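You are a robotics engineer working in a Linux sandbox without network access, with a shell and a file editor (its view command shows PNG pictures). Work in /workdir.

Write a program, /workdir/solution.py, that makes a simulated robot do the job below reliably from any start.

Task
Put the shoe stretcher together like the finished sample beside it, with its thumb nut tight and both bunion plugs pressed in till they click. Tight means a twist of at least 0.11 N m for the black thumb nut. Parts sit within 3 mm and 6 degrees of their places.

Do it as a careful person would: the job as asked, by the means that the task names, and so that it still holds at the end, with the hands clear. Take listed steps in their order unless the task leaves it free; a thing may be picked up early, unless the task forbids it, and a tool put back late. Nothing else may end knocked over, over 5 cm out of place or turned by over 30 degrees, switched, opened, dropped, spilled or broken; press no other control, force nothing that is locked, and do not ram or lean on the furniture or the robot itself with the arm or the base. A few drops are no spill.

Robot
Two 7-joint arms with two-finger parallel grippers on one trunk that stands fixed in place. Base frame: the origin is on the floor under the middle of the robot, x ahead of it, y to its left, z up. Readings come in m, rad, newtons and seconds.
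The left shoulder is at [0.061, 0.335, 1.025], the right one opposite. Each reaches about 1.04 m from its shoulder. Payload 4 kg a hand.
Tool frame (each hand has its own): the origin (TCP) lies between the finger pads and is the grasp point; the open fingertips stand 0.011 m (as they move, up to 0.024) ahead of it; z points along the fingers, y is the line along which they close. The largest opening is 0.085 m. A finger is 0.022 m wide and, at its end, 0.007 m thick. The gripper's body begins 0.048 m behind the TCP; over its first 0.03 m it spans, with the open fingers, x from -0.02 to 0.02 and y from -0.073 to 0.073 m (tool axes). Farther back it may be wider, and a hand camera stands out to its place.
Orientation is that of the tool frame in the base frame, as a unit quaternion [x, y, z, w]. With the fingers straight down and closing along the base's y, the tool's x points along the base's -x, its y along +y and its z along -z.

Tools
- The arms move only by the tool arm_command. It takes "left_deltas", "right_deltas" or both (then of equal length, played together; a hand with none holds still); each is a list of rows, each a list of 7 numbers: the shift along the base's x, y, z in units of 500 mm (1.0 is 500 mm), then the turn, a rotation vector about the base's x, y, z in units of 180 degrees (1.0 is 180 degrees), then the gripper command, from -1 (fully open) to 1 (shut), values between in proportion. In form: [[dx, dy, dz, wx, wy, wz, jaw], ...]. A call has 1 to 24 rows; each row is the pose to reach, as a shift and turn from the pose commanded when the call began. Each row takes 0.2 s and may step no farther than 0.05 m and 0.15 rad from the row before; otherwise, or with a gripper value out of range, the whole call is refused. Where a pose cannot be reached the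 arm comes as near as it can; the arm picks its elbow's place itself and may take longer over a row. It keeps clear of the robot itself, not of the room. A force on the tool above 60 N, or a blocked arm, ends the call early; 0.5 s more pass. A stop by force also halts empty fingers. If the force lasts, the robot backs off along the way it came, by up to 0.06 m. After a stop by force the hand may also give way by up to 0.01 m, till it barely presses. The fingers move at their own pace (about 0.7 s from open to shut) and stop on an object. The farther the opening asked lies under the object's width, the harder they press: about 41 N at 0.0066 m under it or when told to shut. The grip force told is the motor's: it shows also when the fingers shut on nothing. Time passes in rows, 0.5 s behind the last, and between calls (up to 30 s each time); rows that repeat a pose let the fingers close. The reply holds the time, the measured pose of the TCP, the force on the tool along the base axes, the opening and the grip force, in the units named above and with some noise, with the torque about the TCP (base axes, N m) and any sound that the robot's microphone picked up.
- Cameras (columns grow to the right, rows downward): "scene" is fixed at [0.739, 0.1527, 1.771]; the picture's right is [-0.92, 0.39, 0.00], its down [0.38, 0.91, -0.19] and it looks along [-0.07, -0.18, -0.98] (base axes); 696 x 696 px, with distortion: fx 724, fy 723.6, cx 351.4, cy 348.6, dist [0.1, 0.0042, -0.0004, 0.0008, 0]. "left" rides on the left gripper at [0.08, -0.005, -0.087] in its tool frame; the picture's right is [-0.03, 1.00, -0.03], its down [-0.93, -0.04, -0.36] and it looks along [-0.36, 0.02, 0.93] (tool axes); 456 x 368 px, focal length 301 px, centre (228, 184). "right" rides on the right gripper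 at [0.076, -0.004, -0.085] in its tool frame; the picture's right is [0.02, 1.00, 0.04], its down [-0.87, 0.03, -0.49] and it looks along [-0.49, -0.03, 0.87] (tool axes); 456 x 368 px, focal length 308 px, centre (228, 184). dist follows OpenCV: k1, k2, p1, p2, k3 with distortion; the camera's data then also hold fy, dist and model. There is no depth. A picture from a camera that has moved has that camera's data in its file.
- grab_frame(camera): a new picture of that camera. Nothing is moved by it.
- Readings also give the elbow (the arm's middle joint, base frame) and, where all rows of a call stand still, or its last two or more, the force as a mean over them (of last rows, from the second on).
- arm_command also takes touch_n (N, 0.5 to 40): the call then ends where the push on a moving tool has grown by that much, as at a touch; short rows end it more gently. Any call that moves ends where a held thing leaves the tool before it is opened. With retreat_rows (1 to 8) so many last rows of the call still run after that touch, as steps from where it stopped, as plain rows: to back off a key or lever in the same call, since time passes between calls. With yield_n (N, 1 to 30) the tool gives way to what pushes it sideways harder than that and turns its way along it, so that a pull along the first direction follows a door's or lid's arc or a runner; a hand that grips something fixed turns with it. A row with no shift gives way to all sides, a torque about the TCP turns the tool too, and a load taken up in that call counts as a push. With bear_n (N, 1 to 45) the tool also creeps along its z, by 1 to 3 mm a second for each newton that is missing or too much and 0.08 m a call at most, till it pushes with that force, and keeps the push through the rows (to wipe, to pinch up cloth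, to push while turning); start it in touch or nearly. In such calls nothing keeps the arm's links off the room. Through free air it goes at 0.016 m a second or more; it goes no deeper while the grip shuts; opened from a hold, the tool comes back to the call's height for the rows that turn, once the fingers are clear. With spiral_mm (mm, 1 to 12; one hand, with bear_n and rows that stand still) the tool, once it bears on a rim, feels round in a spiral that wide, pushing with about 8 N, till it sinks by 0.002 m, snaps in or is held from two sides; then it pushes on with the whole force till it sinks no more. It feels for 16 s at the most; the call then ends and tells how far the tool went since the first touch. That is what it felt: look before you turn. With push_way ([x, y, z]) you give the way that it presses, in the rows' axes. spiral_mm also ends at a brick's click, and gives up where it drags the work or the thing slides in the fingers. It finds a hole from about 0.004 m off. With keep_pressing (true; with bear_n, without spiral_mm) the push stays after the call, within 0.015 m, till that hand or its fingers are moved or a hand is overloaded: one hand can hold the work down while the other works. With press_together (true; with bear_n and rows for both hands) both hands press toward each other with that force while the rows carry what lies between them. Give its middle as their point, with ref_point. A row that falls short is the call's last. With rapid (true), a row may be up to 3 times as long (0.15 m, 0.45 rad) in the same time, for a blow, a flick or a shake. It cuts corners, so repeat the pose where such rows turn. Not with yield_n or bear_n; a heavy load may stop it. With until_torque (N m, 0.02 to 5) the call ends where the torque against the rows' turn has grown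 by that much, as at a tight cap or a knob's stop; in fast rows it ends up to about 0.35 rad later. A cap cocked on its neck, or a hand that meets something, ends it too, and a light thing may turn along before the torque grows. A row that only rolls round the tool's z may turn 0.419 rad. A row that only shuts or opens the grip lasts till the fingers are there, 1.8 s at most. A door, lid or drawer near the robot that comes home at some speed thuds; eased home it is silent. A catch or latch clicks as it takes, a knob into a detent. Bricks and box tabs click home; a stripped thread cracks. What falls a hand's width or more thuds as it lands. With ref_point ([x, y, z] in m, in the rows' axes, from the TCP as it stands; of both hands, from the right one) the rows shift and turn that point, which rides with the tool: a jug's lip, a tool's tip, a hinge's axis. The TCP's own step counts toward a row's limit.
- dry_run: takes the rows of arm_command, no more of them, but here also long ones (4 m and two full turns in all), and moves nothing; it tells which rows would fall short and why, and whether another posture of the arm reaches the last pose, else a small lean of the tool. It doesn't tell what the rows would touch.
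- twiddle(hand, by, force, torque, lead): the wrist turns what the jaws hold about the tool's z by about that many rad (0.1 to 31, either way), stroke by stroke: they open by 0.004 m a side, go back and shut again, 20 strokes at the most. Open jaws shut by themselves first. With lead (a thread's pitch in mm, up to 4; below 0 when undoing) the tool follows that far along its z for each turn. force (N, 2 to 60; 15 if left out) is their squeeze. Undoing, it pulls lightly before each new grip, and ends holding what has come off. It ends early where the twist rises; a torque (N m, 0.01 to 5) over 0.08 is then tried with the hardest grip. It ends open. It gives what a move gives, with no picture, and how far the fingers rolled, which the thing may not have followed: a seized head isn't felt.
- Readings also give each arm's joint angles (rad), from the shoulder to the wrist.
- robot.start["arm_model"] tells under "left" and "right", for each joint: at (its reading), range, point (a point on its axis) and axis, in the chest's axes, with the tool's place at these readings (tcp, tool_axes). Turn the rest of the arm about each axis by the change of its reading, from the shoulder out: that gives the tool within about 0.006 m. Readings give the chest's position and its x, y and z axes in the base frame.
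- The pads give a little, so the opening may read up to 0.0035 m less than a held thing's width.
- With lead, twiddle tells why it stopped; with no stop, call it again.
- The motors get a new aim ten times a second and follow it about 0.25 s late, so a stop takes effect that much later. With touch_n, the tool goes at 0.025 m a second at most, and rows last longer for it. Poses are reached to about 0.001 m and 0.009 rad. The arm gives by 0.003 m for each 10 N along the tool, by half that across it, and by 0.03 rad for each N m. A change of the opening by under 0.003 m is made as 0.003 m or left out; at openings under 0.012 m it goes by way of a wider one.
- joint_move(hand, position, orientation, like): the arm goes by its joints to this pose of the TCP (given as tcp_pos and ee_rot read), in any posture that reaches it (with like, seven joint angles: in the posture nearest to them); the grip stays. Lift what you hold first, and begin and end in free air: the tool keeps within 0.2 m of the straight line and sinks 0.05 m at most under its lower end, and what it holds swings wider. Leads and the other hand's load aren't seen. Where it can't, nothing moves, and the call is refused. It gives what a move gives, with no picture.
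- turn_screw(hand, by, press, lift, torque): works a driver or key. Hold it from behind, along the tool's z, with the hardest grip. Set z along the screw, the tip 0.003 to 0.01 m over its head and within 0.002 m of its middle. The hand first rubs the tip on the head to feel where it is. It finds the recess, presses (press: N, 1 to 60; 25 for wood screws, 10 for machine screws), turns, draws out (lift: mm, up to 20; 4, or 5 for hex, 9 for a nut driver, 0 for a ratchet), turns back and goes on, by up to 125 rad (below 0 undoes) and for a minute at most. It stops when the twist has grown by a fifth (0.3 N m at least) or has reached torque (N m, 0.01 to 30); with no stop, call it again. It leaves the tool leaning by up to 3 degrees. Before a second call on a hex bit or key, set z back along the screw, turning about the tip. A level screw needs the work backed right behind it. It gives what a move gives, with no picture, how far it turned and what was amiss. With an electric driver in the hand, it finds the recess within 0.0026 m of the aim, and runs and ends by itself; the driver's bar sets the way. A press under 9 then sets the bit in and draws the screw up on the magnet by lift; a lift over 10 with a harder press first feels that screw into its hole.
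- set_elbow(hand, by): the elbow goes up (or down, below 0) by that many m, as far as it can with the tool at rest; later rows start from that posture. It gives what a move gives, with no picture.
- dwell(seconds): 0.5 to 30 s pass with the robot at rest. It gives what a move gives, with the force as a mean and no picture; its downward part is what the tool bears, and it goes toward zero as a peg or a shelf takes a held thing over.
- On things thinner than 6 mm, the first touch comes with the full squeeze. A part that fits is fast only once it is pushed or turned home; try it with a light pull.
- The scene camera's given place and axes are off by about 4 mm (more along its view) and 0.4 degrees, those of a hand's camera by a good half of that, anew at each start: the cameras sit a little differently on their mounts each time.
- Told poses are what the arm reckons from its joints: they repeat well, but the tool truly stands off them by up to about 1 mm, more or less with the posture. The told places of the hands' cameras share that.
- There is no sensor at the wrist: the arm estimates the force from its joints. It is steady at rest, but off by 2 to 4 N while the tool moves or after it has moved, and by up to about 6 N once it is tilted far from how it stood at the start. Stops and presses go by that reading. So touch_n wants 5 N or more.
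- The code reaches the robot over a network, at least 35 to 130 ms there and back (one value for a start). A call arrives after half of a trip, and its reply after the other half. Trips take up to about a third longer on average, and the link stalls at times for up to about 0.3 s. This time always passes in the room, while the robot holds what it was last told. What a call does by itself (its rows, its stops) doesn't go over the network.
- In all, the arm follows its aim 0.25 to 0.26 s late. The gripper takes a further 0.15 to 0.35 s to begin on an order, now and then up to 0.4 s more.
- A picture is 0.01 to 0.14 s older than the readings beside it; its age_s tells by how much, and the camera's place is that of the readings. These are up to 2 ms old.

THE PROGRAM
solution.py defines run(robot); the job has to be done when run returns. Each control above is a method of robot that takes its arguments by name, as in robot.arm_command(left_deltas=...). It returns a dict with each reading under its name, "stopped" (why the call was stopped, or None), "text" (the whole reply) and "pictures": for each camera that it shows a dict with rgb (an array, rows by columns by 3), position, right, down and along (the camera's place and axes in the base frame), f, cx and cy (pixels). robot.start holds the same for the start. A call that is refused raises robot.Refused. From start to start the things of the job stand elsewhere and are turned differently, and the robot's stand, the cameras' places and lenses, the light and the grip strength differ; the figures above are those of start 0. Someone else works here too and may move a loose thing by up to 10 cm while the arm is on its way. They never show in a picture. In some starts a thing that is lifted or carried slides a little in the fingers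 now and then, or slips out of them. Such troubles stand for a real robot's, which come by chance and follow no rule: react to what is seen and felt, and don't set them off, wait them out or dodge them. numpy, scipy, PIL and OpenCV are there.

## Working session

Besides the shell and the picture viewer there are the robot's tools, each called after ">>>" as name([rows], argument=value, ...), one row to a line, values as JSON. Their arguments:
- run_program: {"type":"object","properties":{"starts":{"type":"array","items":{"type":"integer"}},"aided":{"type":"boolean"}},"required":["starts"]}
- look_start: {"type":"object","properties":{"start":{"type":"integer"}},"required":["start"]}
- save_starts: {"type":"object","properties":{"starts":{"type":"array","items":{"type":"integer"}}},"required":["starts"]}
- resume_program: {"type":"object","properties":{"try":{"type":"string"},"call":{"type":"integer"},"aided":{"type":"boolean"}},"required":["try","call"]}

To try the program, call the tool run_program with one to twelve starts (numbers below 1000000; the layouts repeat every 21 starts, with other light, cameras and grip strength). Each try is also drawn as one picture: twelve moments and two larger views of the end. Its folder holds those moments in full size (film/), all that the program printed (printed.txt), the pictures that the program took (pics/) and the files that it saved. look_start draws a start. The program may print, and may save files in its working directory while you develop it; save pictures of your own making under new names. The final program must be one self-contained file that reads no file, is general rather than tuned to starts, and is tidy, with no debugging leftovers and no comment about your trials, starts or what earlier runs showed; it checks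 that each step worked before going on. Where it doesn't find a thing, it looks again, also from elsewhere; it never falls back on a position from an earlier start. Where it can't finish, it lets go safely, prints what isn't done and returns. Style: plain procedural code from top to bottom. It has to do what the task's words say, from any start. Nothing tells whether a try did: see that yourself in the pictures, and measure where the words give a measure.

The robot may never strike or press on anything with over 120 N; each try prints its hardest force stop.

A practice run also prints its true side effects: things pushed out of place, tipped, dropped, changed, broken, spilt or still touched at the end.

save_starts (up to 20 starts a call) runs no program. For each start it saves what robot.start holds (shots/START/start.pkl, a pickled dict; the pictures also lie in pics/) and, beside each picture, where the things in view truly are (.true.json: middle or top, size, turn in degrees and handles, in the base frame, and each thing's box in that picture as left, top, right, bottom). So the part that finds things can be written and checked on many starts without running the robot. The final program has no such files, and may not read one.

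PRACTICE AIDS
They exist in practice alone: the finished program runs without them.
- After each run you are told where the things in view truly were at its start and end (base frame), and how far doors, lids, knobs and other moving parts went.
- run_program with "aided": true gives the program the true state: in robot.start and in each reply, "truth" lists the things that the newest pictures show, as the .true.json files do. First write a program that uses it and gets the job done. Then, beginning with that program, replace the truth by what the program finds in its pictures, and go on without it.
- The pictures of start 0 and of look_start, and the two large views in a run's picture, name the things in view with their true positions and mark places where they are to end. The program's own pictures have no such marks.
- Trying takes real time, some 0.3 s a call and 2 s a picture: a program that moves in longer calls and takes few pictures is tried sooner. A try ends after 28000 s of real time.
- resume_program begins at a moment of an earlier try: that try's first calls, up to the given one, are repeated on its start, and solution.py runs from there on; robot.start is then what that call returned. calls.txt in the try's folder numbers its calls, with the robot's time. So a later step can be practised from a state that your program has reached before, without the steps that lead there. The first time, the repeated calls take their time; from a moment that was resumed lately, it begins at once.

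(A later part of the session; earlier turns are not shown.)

```bash
cd /workdir && wc -l src/*.py solution.py && cat src/10_base.py src/20_shapes.py
```

```text
    84 src/10_base.py
   187 src/20_shapes.py
   158 src/30_fit.py
   159 src/35_find.py
   149 src/40_arm.py
   403 src/50_plan.py
   348 src/60_look.py
   406 src/70_work.py
  1894 solution.py
  3788 total
"""Puts a shoe stretcher together: toe blocks, heel, bridge plate, thumb nut and two bunion plugs."""
import functools
import itertools

import cv2
import numpy as np
from numpy.linalg import inv, norm
from scipy.interpolate import PchipInterpolator
from scipy.ndimage import maximum_filter1d
from scipy.spatial import ConvexHull
from scipy.spatial.transform import Rotation

MM = 0.001
PI = np.pi
UP = np.array([0.0, 0.0, 1.0])
DOWN = np.diag([-1.0, 1.0, -1.0, 1.0])      # fingers straight down, camera toward the robot
SIDE = {'left': 1, 'right': -1}
UPPER_ARM, FOREARM, WRIST_TO_TCP = 0.4208, 0.3143, 0.3095
FULL_OPENING = 0.085
TIGHT = 0.11    # N m

STATE = {}      # the robot, its last readings, the cameras' mounts, the parts' size and what is built
SHAPE = {}      # name -> the convex pieces and hole rims of that thing, in its own frame
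PLACE = {}      # name -> the pose of that thing in the base frame, as last seen
HELD = {}       # hand -> the name of the part in it and that part's pose in the tool frame


class Trouble(Exception):
    """A step did not work."""


# ---------------------------------------------------------------- poses (4 x 4 matrices)

def unit(v):
    return np.asarray(v, float) / (norm(v, axis=-1, keepdims=True) + 1e-12)


def wrap(angle):
    return (angle + PI) % (2 * PI) - PI


def shift(x=0.0, y=0.0, z=0.0):
    T = np.eye(4)
    T[:3, 3] = x, y, z
    return T


def turn(x=0.0, y=0.0, z=0.0):
    T = np.eye(4)
    T[:3, :3] = cv2.Rodrigues(np.array([x, y, z], float))[0]
    return T


def at(T, point):
    """The pose T, moved to that point."""
    return shift(*(point - T[:3, 3])) @ T


def put(T, points):
    return np.asarray(points) @ T[:3, :3].T + T[:3, 3]


def rotvec(T):
    return Rotation.from_matrix(T[:3, :3]).as_rotvec()


def between(a, b):
    """The shortest turn from direction a to direction b, as a rotation vector."""
    c = np.array([a[1] * b[2] - a[2] * b[1], a[2] * b[0] - a[0] * b[2], a[0] * b[1] - a[1] * b[0]])
    return unit(c) * np.arctan2(norm(c), np.dot(a, b))


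def heading(T):
    return np.arctan2(T[1, 0], T[0, 0])


def apart(A, B):
    return norm(A[:3, 3] - B[:3, 3])


def tilt(T):
    return np.arccos(np.clip(T[2, 2], -1, 1))


# ---------------------------------------------------------------- shapes (drawn in mm)
# A part stands on z = 0 and its x points toward the stretcher's toe.
# A plug's origin lies under its head, and its z runs from the stem to the dome.

TOE_STATIONS = np.array([0, .12, .25, .36, .5, .62, .74, .84, .91, .96, .985, 1])
TOE_WIDTHS = [28.6, 32.3, 35.1, 36.5, 37.3, 36.9, 34.4, 29.8, 23.9, 16.9, 10.7, 6.1]
TOES = {'long toe block': (1, 139.2), 'short toe block': (-1, 129.8)}   # side of the spindle, length
PLUGS = ('first plug', 'second plug')
SPINDLE, HEEL, BRIDGE, NUT = 'spindle', 'heel block', 'bridge plate', 'thumb nut'
BLOCKS = (*TOES, HEEL)
BOARD, HOLDER, SAMPLE, LABEL = 'board', 'holder', 'sample', 'label'
SEAT = {'long toe block': (55.6, 14.4, 2.8), 'short toe block': (55.6, -14.4, 2.8),
        HEEL: (-123.7, 0, 0), BRIDGE: (0, 0, 42.8), NUT: (0, 0, 51.3),
        PLUGS[0]: (57.5, 22.05, 30.2), PLUGS[1]: (57.5, -22.05, 30.2)}     # from the foot of the stud
KNOB = (-205.5, 0, 19.5)
# How high over its seat a part meets its pins, stud or hole, under what height it is on them, and where it is let go.
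MEETS = {**dict.fromkeys(TOES, 18.5), HEEL: 30, BRIDGE: 21, NUT: 12.5, **dict.fromkeys(PLUGS, 8)}
ENGAGED = {**dict.fromkeys(TOES, 15.5), HEEL: 5, BRIDGE: 5, NUT: 9, **dict.fromkeys(PLUGS, 9.5)}
LET_GO = {**dict.fromkeys(TOES, 14.5), HEEL: 3, BRIDGE: 3, NUT: 8, **dict.fromkeys(PLUGS, 6)}


def solid(rings, size):
    """A convex piece, lofted over rings of points; each edge knows the planes of its two faces."""
    g = np.asarray(rings, float) * size * MM
    count, n = g.shape[:2]
    v, ahead = g.reshape(-1, 3), np.roll(g, -1, 1)
    caps = np.cross(g, ahead).sum(1)
    faces = np.concatenate([np.tile(-caps[0], (1, n, 1)), np.cross(ahead[1:] - g[:-1], g[1:] - ahead[:-1]),
                            np.tile(caps[-1], (1, n, 1))])
    faces *= np.sign(caps[-1] @ (g[-1] - g[0]).mean(0)) / (norm(faces, axis=2, keepdims=True) + 1e-18)
    index = np.arange(count * n).reshape(count, n)
    a = np.r_[index.ravel(), index[:-1].ravel()]
    b = np.r_[np.roll(index, -1, 1).ravel(), index[1:].ravel()]
    normals = np.stack([np.concatenate([faces[:-1], faces[1:-1]]),
                        np.concatenate([faces[1:], np.roll(faces[1:-1], 1, 1)])]).reshape(2, -1, 3)
    return dict(v=v, a=v[a], b=v[b], normals=normals, sharp=np.sum(normals[0] * normals[1], 1) < 0.5,
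                planes=np.unique(ConvexHull(v).equations.round(6), axis=0))


def circle(radius, n):
    angle = np.arange(n) * 2 * PI / n
    return radius * np.c_[np.cos(angle), np.sin(angle)]


def rim(points, size):
    """The edge of a hole, counter-clockwise as seen from outside."""
    v = np.asarray(points, float) * size * MM
    return dict(v=v, a=v, b=np.roll(v, -1, 0), facing=unit(np.cross(v, np.roll(v, -1, 0)).sum(0)))


def hole(x, y, z, radius, slope=0.0):
    c = circle(radius, 16)
    return np.c_[c + [x, y], z + slope * c[:, 0]]


def prism(outline, low, high):
    return np.array([[(x, y, z) for x, y in outline] for z in (low, high)])


def lathe(profile, n=24):
    return np.array([np.c_[circle(radius, n), np.full(n, z)] for radius, z in profile])


def rounded(half_x, half_y, radius):
    corners = [(1, 1), (-1, 1), (-1, -1), (1, -1)]
    return [(sx * (half_x - radius) + radius * np.cos(a), sy * (half_y - radius) + radius * np.sin(a))
            for k, (sx, sy) in enumerate(corners) for a in (k + np.linspace(0, 1, 5)) * PI / 2]


def moved(shape, T):
    """The same shape, given in another frame."""
    pieces = []
    for piece in shape:
        piece = dict(piece, **{key: put(T, piece[key]) for key in 'vab'})
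        if 'planes' in piece:
            piece.update(normals=piece['normals'] @ T[:3, :3].T, planes=piece['planes'] @ inv(T))
        else:
            piece.update(facing=T[:3, :3] @ piece['facing'])
        pieces.append(piece)
    return pieces


def corners(name):
    return np.vstack([piece['v'] for piece in SHAPE[name]])


def middle(name, T):
    return put(T, (corners(name).min(0) + corners(name).max(0)) / 2)


def shapes_of(names):
    """The shapes of those things where they lie."""
    return [piece for name in names for piece in moved(SHAPE[name], PLACE[name])]


def toe_top(x):
    return min(40.0, 40.0 - 0.311 * (x + 39.8))


def toe_shape(side, length, size):
    """A toe block; its origin lies midway between its two pin holes."""
    stations = -74.4 + TOE_STATIONS * length
    stations[2] = -39.8
    xs = np.sort(np.r_[stations, (stations[1:] + stations[:-1]) / 2])
    arc = np.linspace(0, PI / 2, 9)
    rings = []
    for x, width in zip(xs, PchipInterpolator(stations, TOE_WIDTHS)(xs)):
        across = np.r_[0, 0.88, 0.965, np.abs(np.cos(arc)) ** 0.455]
        up = np.r_[0, 0, 0.048, 0.12 + 0.88 * np.sin(arc) ** 0.455]
        rings.append(np.c_[np.full(12, x), side * (width * across - 8.63), toe_top(x) * up])
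    holes = [hole(x, 0, toe_top(x), 3.07, -0.311) for x in (-28.6, 28.6)] + [hole(1.9, side * 7.65, 27.35, 2.45)]
    return [solid(rings, size)] + [rim(points, size) for points in holes]


def spindle_shape(size):
    """The spindle; its origin lies under the stud."""
    edge = [(-21, 25.5), (28.9, 33.25), (68.8, 31.3), (95.4, 18.9)]
    pieces = [prism(edge + [(x, -y) for x, y in edge[::-1]], 0, 2.7),
              prism([(-21, 4.65), (21.1, 4.65), (21.1, -4.65), (-21, -4.65)], 2.7, 31.3),
              lathe([(2.9, 31.3), (2.9, 62.5), (1.9, 63.5)], 12)]
    pieces += [lathe([(2.5, 2.7), (2.5, 18), (1.3, 21)], 12) + [x, y, 0] for x in (27, 84.2) for y in (14.4, -14.4)]
    turned = [[(3.7, -189.2), (3.7, -21)], [(10.2, -98.8), (10.2, -94.2)], [(10.2, -153.2), (10.2, -148.6)],
              [(7.3, -221.8), (17.6, -215.3), (19.1, -205.5), (17.6, -195.7), (9.6, -189.2)]]
    pieces += [lathe(profile)[..., [2, 0, 1]] + [0, 0, 19.5] for profile in turned]
    return [solid(rings, size) for rings in pieces]


def seat(name):
    """The place of a part on the spindle."""
    return shift(*np.multiply(SEAT[name], STATE['size'] * MM))


def over_seat(name):
    return (name in SEAT and {name, SPINDLE} <= set(PLACE)
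            and norm((PLACE[name] - PLACE[SPINDLE] @ seat(name))[:2, 3]) < 6 * MM)


def make_shapes(size):
    STATE['size'] = size
    for name, (side, length) in TOES.items():
        SHAPE[name] = toe_shape(side, length, size)
    SHAPE[SPINDLE] = spindle_shape(size)
    back = [(3 - 26.8 * np.cos(a), 25.75 * np.sin(a)) for a in np.linspace(-PI / 2, PI / 2, 21)]
    slot = prism([(23.8, 5.2), (23.8, -5.2), (-23.3, -5.2), (-23.3, 5.2)], 0, 23.9).reshape(-1, 3)
    SHAPE[HEEL] = [solid(prism([(23.8, -24.8)] + back + [(23.8, 24.8)], 0, 49.6), size)]
    SHAPE[HEEL] += [rim(slot[face], size) for face in ([0, 4, 5, 1], [2, 6, 7, 3], [0, 1, 2, 3])]
    SHAPE[BRIDGE] = [solid(prism(rounded(12.2, 22, 5.9), 0, 8.4), size), rim(hole(0, 0, 8.4, 3.3), size)]
    SHAPE[NUT] = [solid(lathe([(12, 0), (12, 13)]), size), rim(hole(0, 0, 13, 3.3), size)]
    for name in PLUGS:
        SHAPE[name] = [solid(lathe([(7.75, 0), (7.75, 8.45), (6.5, 11.1), (3.9, 12.9), (0.8, 13.7)]), size),
                       solid(lathe([(1.4, -7.7), (2.45, -6.5), (2.45, 0)], 12), size)]
    SHAPE[BOARD] = [solid(prism(rounded(371.5, 167, 8), -11.5, 0), size)]
    SHAPE[HOLDER] = [solid(prism(rounded(39, 12.5, 2), 0, 10), size)] + [rim(hole(x, 0, 10, 2.7), size) for x in (-26, 26)]
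    SHAPE[LABEL] = [solid(prism(rounded(62.5, 16.5, 0.5), 0, 0.6), size)]
    SHAPE[SAMPLE] = SHAPE[SPINDLE] + [piece for name in SEAT for piece in moved(SHAPE[name], seat(name))]


def set_built(names):
    """From here on these parts count as pieces of the spindle."""
    STATE['built'] = names
    SHAPE[SPINDLE] = spindle_shape(STATE['size']) + [piece for name in names for piece in moved(SHAPE[name], seat(name))]
    for name in names:
        PLACE.pop(name, None)


def tip_lead(width):
    """How far the fingertips stand ahead of the TCP at that opening."""
    return (np.sqrt(57.15 ** 2 - (width / MM / 2 - 5.2) ** 2) - 32.55) * MM


def finger_shape(width):
    """The pads and the plates behind them, in the tool frame."""
    tip, half = tip_lead(width) / MM, width / MM / 2
    outline = [(x, z + tip - 10) for x, z in rounded(10.89, 10, 4.87)[:10]] + [(-10.89, tip - 37.2), (10.89, tip - 37.2)]
    return [solid(prism(outline, side * (half + near), side * (half + far))[..., [0, 2, 1]], 1)
            for side in (1, -1) for near, far in ((-0.08, 1.36), (1.36, 6.53))]


def knuckle_shape(width):
    """Roughly the rest of the fingers, in the tool frame."""
    tip, half = tip_lead(width) / MM, width / MM / 2
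    support = [(half + 6, tip - 6), (half + 13.5, tip - 6), (half + 13.5, tip - 37), (half + 6, tip - 37)]
    links = [(half, tip - 37), (half + 14, tip - 37), (half + 31, tip - 44), (half / 3 + 61, -72), (half / 3 + 55, -90), (5, -90)]
    return [solid(prism(np.multiply(outline, [side, 1]), -thick, thick)[..., [2, 0, 1]], 1)
            for side in (1, -1) for outline, thick in ((support, 7.5), (links, 17))]
```

```bash
cd /workdir && cat src/30_fit.py src/35_find.py
```

```text
# ---------------------------------------------------------------- fitting shapes to pictures

COLOUR_AXES = np.array([[1 / 3, 1 / 3, 1 / 3], [1.6, -1.6, 0], [0.5, 0.5, -1]], np.float32).T


def told_camera(picture):
    T = shift(*picture['position'])
    T[:3, :3] = Rotation.from_matrix(np.array([picture['right'], picture['down'], picture['along']]).T).as_matrix()
    return T


def make_view(picture, T):
    """A picture with its camera's pose and the shapes that are known to be in the way.

    light is linear; tint is logarithmic: red less green, blue less green, and brightness.
    """
    rgb = picture['rgb'].astype(np.float32)
    red, green, blue = cv2.split(np.log(cv2.GaussianBlur(rgb, (0, 0), 0.9) + 8))
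    return dict(picture, T=T, light=cv2.GaussianBlur((rgb / 255) ** 2.2, (0, 0), 0.6), cover=[],
                tint=np.dstack([red - green, blue - green, (red + green + blue) / 3]))


def project(view, points):
    c = (np.asarray(points) - view['T'][:3, 3]) @ view['T'][:3, :3]
    depth = np.maximum(c[..., 2], 1e-3)
    x, y = c[..., 0] / depth, c[..., 1] / depth
    if view.get('dist') is not None:
        k1, k2, p1, p2, k3 = view['dist']
        r = np.minimum(x * x + y * y, 1.0)
        gain = 1 + r * (k1 + r * (k2 + r * k3))
        x, y = x * gain + 2 * p1 * x * y + p2 * (r + 2 * x * x), y * gain + p1 * (r + 2 * y * y) + 2 * p2 * x * y
    return np.stack([view['f'] * x + view['cx'] - 0.5, view.get('fy', view['f']) * y + view['cy'] - 0.5], -1)


def in_picture(view, pixels, border=3):
    rows, columns = view['rgb'].shape[:2]
    return np.all((pixels > border) & (pixels < np.array([columns, rows]) - 1 - border), -1)


def read_pixels(image, pixels):
    pixels = pixels.astype(np.float32)
    return cv2.remap(image, pixels[..., 0], pixels[..., 1], cv2.INTER_LINEAR, borderMode=cv2.BORDER_REPLICATE)


def hidden(points, eye, shape, margin):
    """Which points the shape, grown by the margin, hides from the eye."""
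    result = np.zeros(len(points), bool)
    rays = (points - eye) / norm(points - eye, axis=1, keepdims=True)
    for piece in shape:
        middle = piece['v'].mean(0)
        radius = norm(piece['v'] - middle, axis=1).max() + abs(margin)
        near = np.sum((middle - eye) ** 2) - (rays @ (middle - eye)) ** 2 < radius ** 2
        if 'planes' in piece and near.any():
            planes = piece['planes']
            a = points[near] @ planes[:, :3].T + planes[:, 3] - margin
            b = planes[:, :3] @ eye + planes[:, 3] - margin
            t = a / (a - b + 1e-15)
            enters = np.where(a > 0, np.where(b > 0, 2, t), 0).max(1)
            result[near] |= enters < np.where((a <= 0) & (b > 0), t, 1).min(1)
    return result


def outline_points(shape, eye, gap):
    """Points along the edges of a shape that the eye sees, and the edges' directions."""
    points, ways = [np.zeros((0, 3))], [np.zeros((0, 3))]
    for piece in shape:
        sight = unit(eye - piece['v'].mean(0))
        if 'planes' in piece:
            front = np.sum(piece['normals'] * (eye - piece['a']), 2) > 0
            shown = (front[0] != front[1]) | (front[0] & piece['sharp'])
        else:
            shown = np.full(len(piece['a']), sight @ piece['facing'] > 0.35)
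        if shown.any():
            start, way = piece['a'][shown], (piece['b'] - piece['a'])[shown]
            length = norm(np.cross(way, sight), axis=1) + 1e-9
            end = np.cumsum(length)
            along = np.arange(gap / 2, end[-1], gap)
            k = np.searchsorted(end, along)
            found = start[k] + way[k] * (1 - (end[k] - along) / length[k])[:, None]
            others = [other for other in shape if other is not piece]
            seen = ~hidden(found, eye, others, -0.15 * MM if 'planes' in piece else -1.5 * MM)
            points.append(found[seen])
            ways.append(way[k][seen])
    return np.vstack(points), np.vstack(ways)


def nearest_edges(view, pixels, normals, reach):
    """How far along each normal the picture has an edge, and how clear that edge is (0 to 1)."""
    steps = np.arange(-2 * reach - 1, 2 * reach + 1.01, 0.5)
    lines = pixels[:, None] + normals[:, None] * steps[:, None]
    across = (normals[:, ::-1] * [-1, 1])[:, None]
    light = sum(read_pixels(view['light'], lines + k * across) for k in (-1.2, 0, 1.2)) / 3
    slope = norm((light[:, 2:] - light[:, :-2]) @ COLOUR_AXES, axis=2)
    steps, inner = steps[2:-2], slope[:, 1:-1]
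    contrast = (inner / (light[:, 2:-2].mean(2) + 0.02)) ** 2 * (inner >= slope[:, :-2]) * (inner > slope[:, 2:])
    k = np.argmax(contrast / (contrast + 0.04) * np.exp(-0.5 * (steps / reach) ** 2), 1)
    row = np.arange(len(k))
    before, peak, after = slope[row, k], slope[row, k + 1], slope[row, k + 2]
    offset = steps[k] + 0.25 * np.clip((before - after) / (before - 2 * peak + after - 1e-9), -1, 1)
    return offset, contrast[row, k] / (contrast[row, k] + 0.01)


def match_edges(view, shape, T, reach):
    """The shape's visible edge points, their normals in the picture, and the edges found near them."""
    eye = view['T'][:3, 3]
    points, ways = outline_points(shape, put(inv(T), eye), min(2.5 * apart(T, view['T']) / view['f'], 2 * MM))
    points = put(T, points)
    pixels = project(view, points)
    seen = in_picture(view, pixels) & ~hidden(points, eye, view['cover'], MM)
    if seen.sum() < 8:
        return None
    points, pixels = points[seen], pixels[seen]
    along = project(view, points + 1e-3 * ways[seen] @ T[:3, :3].T) - pixels
    normals = along[:, ::-1] * [1, -1] / (norm(along, axis=1, keepdims=True) + 1e-15)
    return (points, normals) + nearest_edges(view, pixels, normals, reach)


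def fit(views, shape, start, leeway, reaches=(6, 4, 3, 2, 1.5, 1), frame=None, growth=1e-6):
    """Moves a shape from its start till its edges lie on those in the views.

    leeway: how far it is likely to be off along and about the axes of the frame (the base's axes at the
    shape's origin, if none is given); growth: how far its size is.
    Gives the pose, the share of its edges that the views bear out, the factor on its size, and how much speaks for it all.
    """
    frame = shift(*start[:3, 3]) if frame is None else frame
    stiffness = 1 / (np.r_[leeway, growth] + 1e-7) ** 2
    x, share = np.zeros(7), 0.0
    for reach in reaches:
        change = pose_change(frame, x)
        nudges = [pose_change(frame, x + 1e-6 * axis) @ inv(change) for axis in np.eye(7)]
        rows = []
        for view in views:
            match = match_edges(view, shape, change @ start, reach)
            if match:
                points, normals, offset, clarity = match
                drift = project(view, np.array([put(nudge, points) for nudge in nudges])) - project(view, points)
                rows.append(np.c_[np.sum(drift * normals, 2).T / 1e-6, -offset, clarity])
        if not rows:
            return start, 0.0, 1.0, 0.0
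        rows = np.vstack(rows)
        slopes, miss, clarity = rows[:, :7], rows[:, 7], rows[:, 8]
        for _ in range(3):
            weight = clarity / (1 + (miss / (0.4 * reach)) ** 2) / 4
            step = -np.linalg.solve(slopes.T @ (slopes * weight[:, None]) + np.diag(stiffness),
                                    slopes.T @ (weight * miss) + stiffness * x)
            x, miss = x + step, miss + slopes @ step
        share = np.mean(clarity * (np.abs(miss) < 1))
    return pose_change(frame, np.r_[x[:6], 0]) @ start, share, 1 + x[6], share ** 2 * len(rows)


def best_fit(views, shape, starts, *arguments, **options):
    return max((fit(views, shape, start, *arguments, **options) for start in starts), key=lambda found: found[3])[:3]


def pose_change(frame, x):
    return frame @ shift(*x[:3]) @ turn(*x[3:6]) @ np.diag([1 + x[6]] * 3 + [1]) @ inv(frame)


# ---------------------------------------------------------------- finding things in pictures

# The ranges of a material's tint, less the tint of the board.
WOOD = (0.30, -0.60, -0.35), (0.80, -0.02, 1.30)
BRASS = (0.28, -2.00, -0.60), (0.80, -0.45, 0.90)
MIRRORING_BRASS = (0.08, -2.00, -1.40), (0.45, -0.70, 0.00)     # upright brass shows the green of the board
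BLACK = (0.10, 0.02, -1.60), (0.32, 0.30, 0.10)
STEEL = (0.12, 0.00, -1.60), (0.31, 0.24, 0.70)
WHITE = (0.10, -0.05, 0.35), (0.34, 0.22, 2.00)
MATERIALS = {SAMPLE: [WOOD, BRASS, STEEL], LABEL: [WHITE, STEEL], SPINDLE: [STEEL], 'long toe block': [WOOD],
             'short toe block': [WOOD], HEEL: [WOOD], HOLDER: [WOOD], BRIDGE: [BRASS, MIRRORING_BRASS], NUT: [BLACK],
             PLUGS[0]: [WHITE], PLUGS[1]: [WHITE]}


def grid(half_x, half_y, cell):
    x, y = np.meshgrid(np.arange(-half_x, half_x, cell), np.arange(-half_y, half_y, cell))
    return np.dstack([x, y, 0 * x])


def on_level(eye, points, z):
    """Where the lines of sight through the points meet that height."""
    return eye + (points - eye) * (z - eye[2]) / (points - eye)[..., 2:]


def paint(image, pixels):
    hull = cv2.convexHull(np.clip(pixels * 16, -1e6, 1e6).round().astype(np.int32))
    cv2.fillConvexPoly(image, hull, 1.0, shift=4)


def find_board(view, height):
    """The pose of the green board, taken to lie at that height."""
    cell = 4 * MM
    points = grid(0.4, 0.8, cell) + [0.75, 0, height]
    pixels = project(view, points)
    tint, seen = cv2.blur(read_pixels(view['tint'], pixels), (3, 3)), in_picture(view, pixels)
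    green = seen & (tint[..., 0] + tint[..., 1] < -0.2) & (tint[..., 0] < -0.08) & (tint[..., 1] > -0.45)
    green &= tint[..., 2] < np.percentile(tint[seen][:, 2], 45)
    for _ in range(2):
        if green.sum() < 2000:
            raise Trouble('the board is not to be seen')
        off = tint - np.median(tint[green], 0)
        green = seen & (norm(off[..., :2], axis=2) < 0.08) & (np.abs(off[..., 2]) < 0.5)
        green = cv2.morphologyEx(green.astype(np.uint8), cv2.MORPH_OPEN, np.ones((3, 3)))
        labels = cv2.connectedComponents(cv2.morphologyEx(green, cv2.MORPH_CLOSE, np.ones((7, 7))))[1]
        green = labels == 1 + np.argmax(np.bincount(labels.ravel(), minlength=2)[1:])
    box = cv2.boxPoints(cv2.minAreaRect(points[green][:, :2].astype(np.float32)))
    along = max(box[1] - box[0], box[2] - box[1], key=norm)
    rough = shift(*box.mean(0), height) @ turn(z=np.arctan2(along[1], along[0]) % PI - PI)
    unseen = corners(BOARD)[:, 0].max() - norm(along) / 2
    starts = [rough @ shift(x) for x in np.linspace(-1, 1, 15) * (abs(unseen) + 0.012)]
    return best_fit([view], SHAPE[BOARD], starts, [0.02, 0.02, 0, 0, 0, 0.05], growth=0.02)[0]


def ground(point):
    """The height of the board or, beside it, of the table."""
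    beside = np.any(np.abs(put(inv(PLACE[BOARD]), point)[:2]) > corners(BOARD).max(0)[:2])
    return PLACE[BOARD][2, 3] + beside * corners(BOARD)[:, 2].min()


def resting(name, T):
    """The thing, turned as in T, with its middle over the origin and its lowest point on z = 0."""
    T = at(T, np.zeros(3))
    v = put(T, corners(name))
    return shift(*-(v.min(0) + v.max(0))[:2] / 2, -v[:, 2].min()) @ T


def may_have_rolled(name):
    return name in STATE['tumbled'] and name in PLUGS + (NUT,)


def ways_to_lie(name):
    """Turns of a thing that its bare outline does not tell apart."""
    if name in PLUGS:
        return [turn(), turn(y=PI)] + [turn(z=a) @ turn(y=PI / 2) for a in np.arange(8) * PI / 4]
    standing = [turn(z=a) @ turn(y=PI / 2) for a in np.arange(6) * PI / 6 if name in STATE['tumbled']]
    if name == NUT:
        return [turn()] + [turn(z=a) @ turn(y=0.7) for a in np.arange(6) * PI / 3] + standing
    if name == BRIDGE:
        return [turn()] + standing + [T @ turn(z=PI / 2) for T in standing]
    count = 8 if name == HEEL else 2 if name in TOES else 1
    return [turn(z=a) for a in np.arange(count) * 2 * PI / count]


def ways_to_tumble(name):
    """Turns that come near any way in which a fallen thing may lie."""
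    steps, few = np.arange(-3, 9) * PI / 6, np.array([-1, 0, 1])
    headings, pitches, rolls = ((np.r_[0.14 * few, PI + 0.14 * few], 0.25 * few, steps) if name in TOES else
                                (steps, steps[:7], steps) if name == HEEL else
                                (steps[:6], steps[:7], 0.5 * few) if name == BRIDGE else
                                (steps, steps[3:7] if name == NUT else steps[3:10], [0]))
    return [turn(z=a) @ turn(y=b) @ turn(x=c) for a, b, c in itertools.product(headings, pitches, rolls)]


def likeness(view, name, others):
    """How much each pixel looks like the thing's material (0 to 1); what is known to be something else does not."""
    board = project(view, put(PLACE[BOARD], grid(0.35, 0.15, 0.01)))
    taken = np.zeros(view['rgb'].shape[:2], np.float32)
    for piece in others + view['cover']:
        paint(taken, project(view, piece['v']))
    taken = cv2.dilate(taken, np.ones((3, 3)))
    bare = in_picture(view, board) & (read_pixels(taken, board) == 0)
    if bare.sum() < 20:
        return 0 * taken
    tint = view['tint'] - np.median(read_pixels(view['tint'], board)[bare], 0)
    materials = {material for part in [name] + STATE['built'] * (name == SPINDLE) for material in MATERIALS[part]}
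    inside = [np.minimum(tint - low, high - tint) / [0.08, 0.1, 0.3] + 0.5 for low, high in materials]
    like = np.clip(inside, 0, 1).prod(3).max(0)
    if name in PLUGS:
        distance = (view['T'][2, 3] - PLACE[BOARD][2, 3]) / max(-view['T'][2, 2], 0.5)
        disc = cv2.getStructuringElement(cv2.MORPH_ELLIPSE, (int(0.021 * view['f'] / distance) | 1,) * 2)
        cream = tint[..., 2] - 2 * tint[..., 1] + 2 * np.minimum(tint[..., 0], 0.26)
        like *= np.clip(cv2.morphologyEx((cream * like).astype(np.float32), cv2.MORPH_TOPHAT, disc) / 0.2 - 0.4, 0, 1)
    return (like * (1 - taken)).astype(np.float32)


def template(shape, sight, half, cell):
    """Weights that ask for the shape's silhouette to be filled and for a band round it to be empty."""
    inside = np.zeros((2 * half + 1,) * 2, np.float32)
    for piece in shape:
        paint(inside, (piece['v'][:, :2] - piece['v'][:, 2:] * sight[:2] / sight[2]) / cell + half)
    band = cv2.dilate(inside, np.ones((3, 3)), iterations=3) - inside
    return inside / inside.sum() - 0.7 * band / band.sum()


def candidates(view, name, others, count):
    """The places on the board and beside it whose colour and outline suit the thing best: (score, point, heading)."""
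    shape = moved(SHAPE[name], resting(name, ways_to_lie(name)[0]))
    v = np.vstack([piece['v'] for piece in shape])
    radius, waist = norm(v[:, :2], axis=1).max(), min(v[:, 2].max() / 2, 0.02)
    cell = max(1.5 * MM, radius / 40)
    level = PLACE[BOARD] @ shift(z=waist)
    points = put(level, grid(0.63, 0.28, cell) if may_have_rolled(name) else grid(0.45, 0.24, cell))
    pixels, steep = project(view, points), unit(view['T'][:3, 3] - points)[..., 2] > 0.5 * may_have_rolled(name)
    field = read_pixels(likeness(view, name, others), pixels) * in_picture(view, pixels, 0) * steep
    headings = np.linspace(0, 2 * PI, int(radius / 1.5 / MM) if radius > 0.02 else 1, endpoint=False)
    sight = level[:3, :3].T @ view['T'][:3, 2]
    scores = np.array([cv2.filter2D(field, -1, template(moved(shape, turn(z=a) @ shift(z=-waist)), sight,
                                                        int((radius + waist) / cell) + 4, cell)) for a in headings])
    inner, found = np.all(np.abs(put(inv(level), points)[..., :2]) < corners(BOARD).max(0)[:2], 2), []
    for best in (scores.max(0) * inner, scores.max(0) * ~inner):
        for _ in range(count):
            row, column = np.unravel_index(best.argmax(), best.shape)
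            found.append((best[row, column], points[row, column], heading(level) + headings[scores[:, row, column].argmax()]))
            best[norm(points - points[row, column], axis=2) < min(1.2 * radius, 0.04)] = 0
    return [place for place in found if place[0] > (0.15 if name in STATE['tumbled'] else 0.25)]


def search(view, name, others):
    """Where the thing may lie in the view: (merit, pose), the likeliest first."""
    found = []
    for score, point, angle in candidates(view, name, others, 10 if name in PLUGS else 3):
        foot = on_level(view['T'][:3, 3], point, point[2] + ground(point) - PLACE[BOARD][2, 3])
        spot = shift(*foot[:2], ground(point)) @ turn(z=angle)
        T, share, _ = best_fit([view], SHAPE[name], [spot @ resting(name, way) for way in ways_to_lie(name)],
                               [4 * MM, 4 * MM, 0, 0, 0, 0.3], (4, 3, 2, 1.5, 1, 1), growth=STATE['size doubt'])
        found.append((share * np.sqrt(score), T))
    return sorted(found, key=lambda result: -result[0])
```

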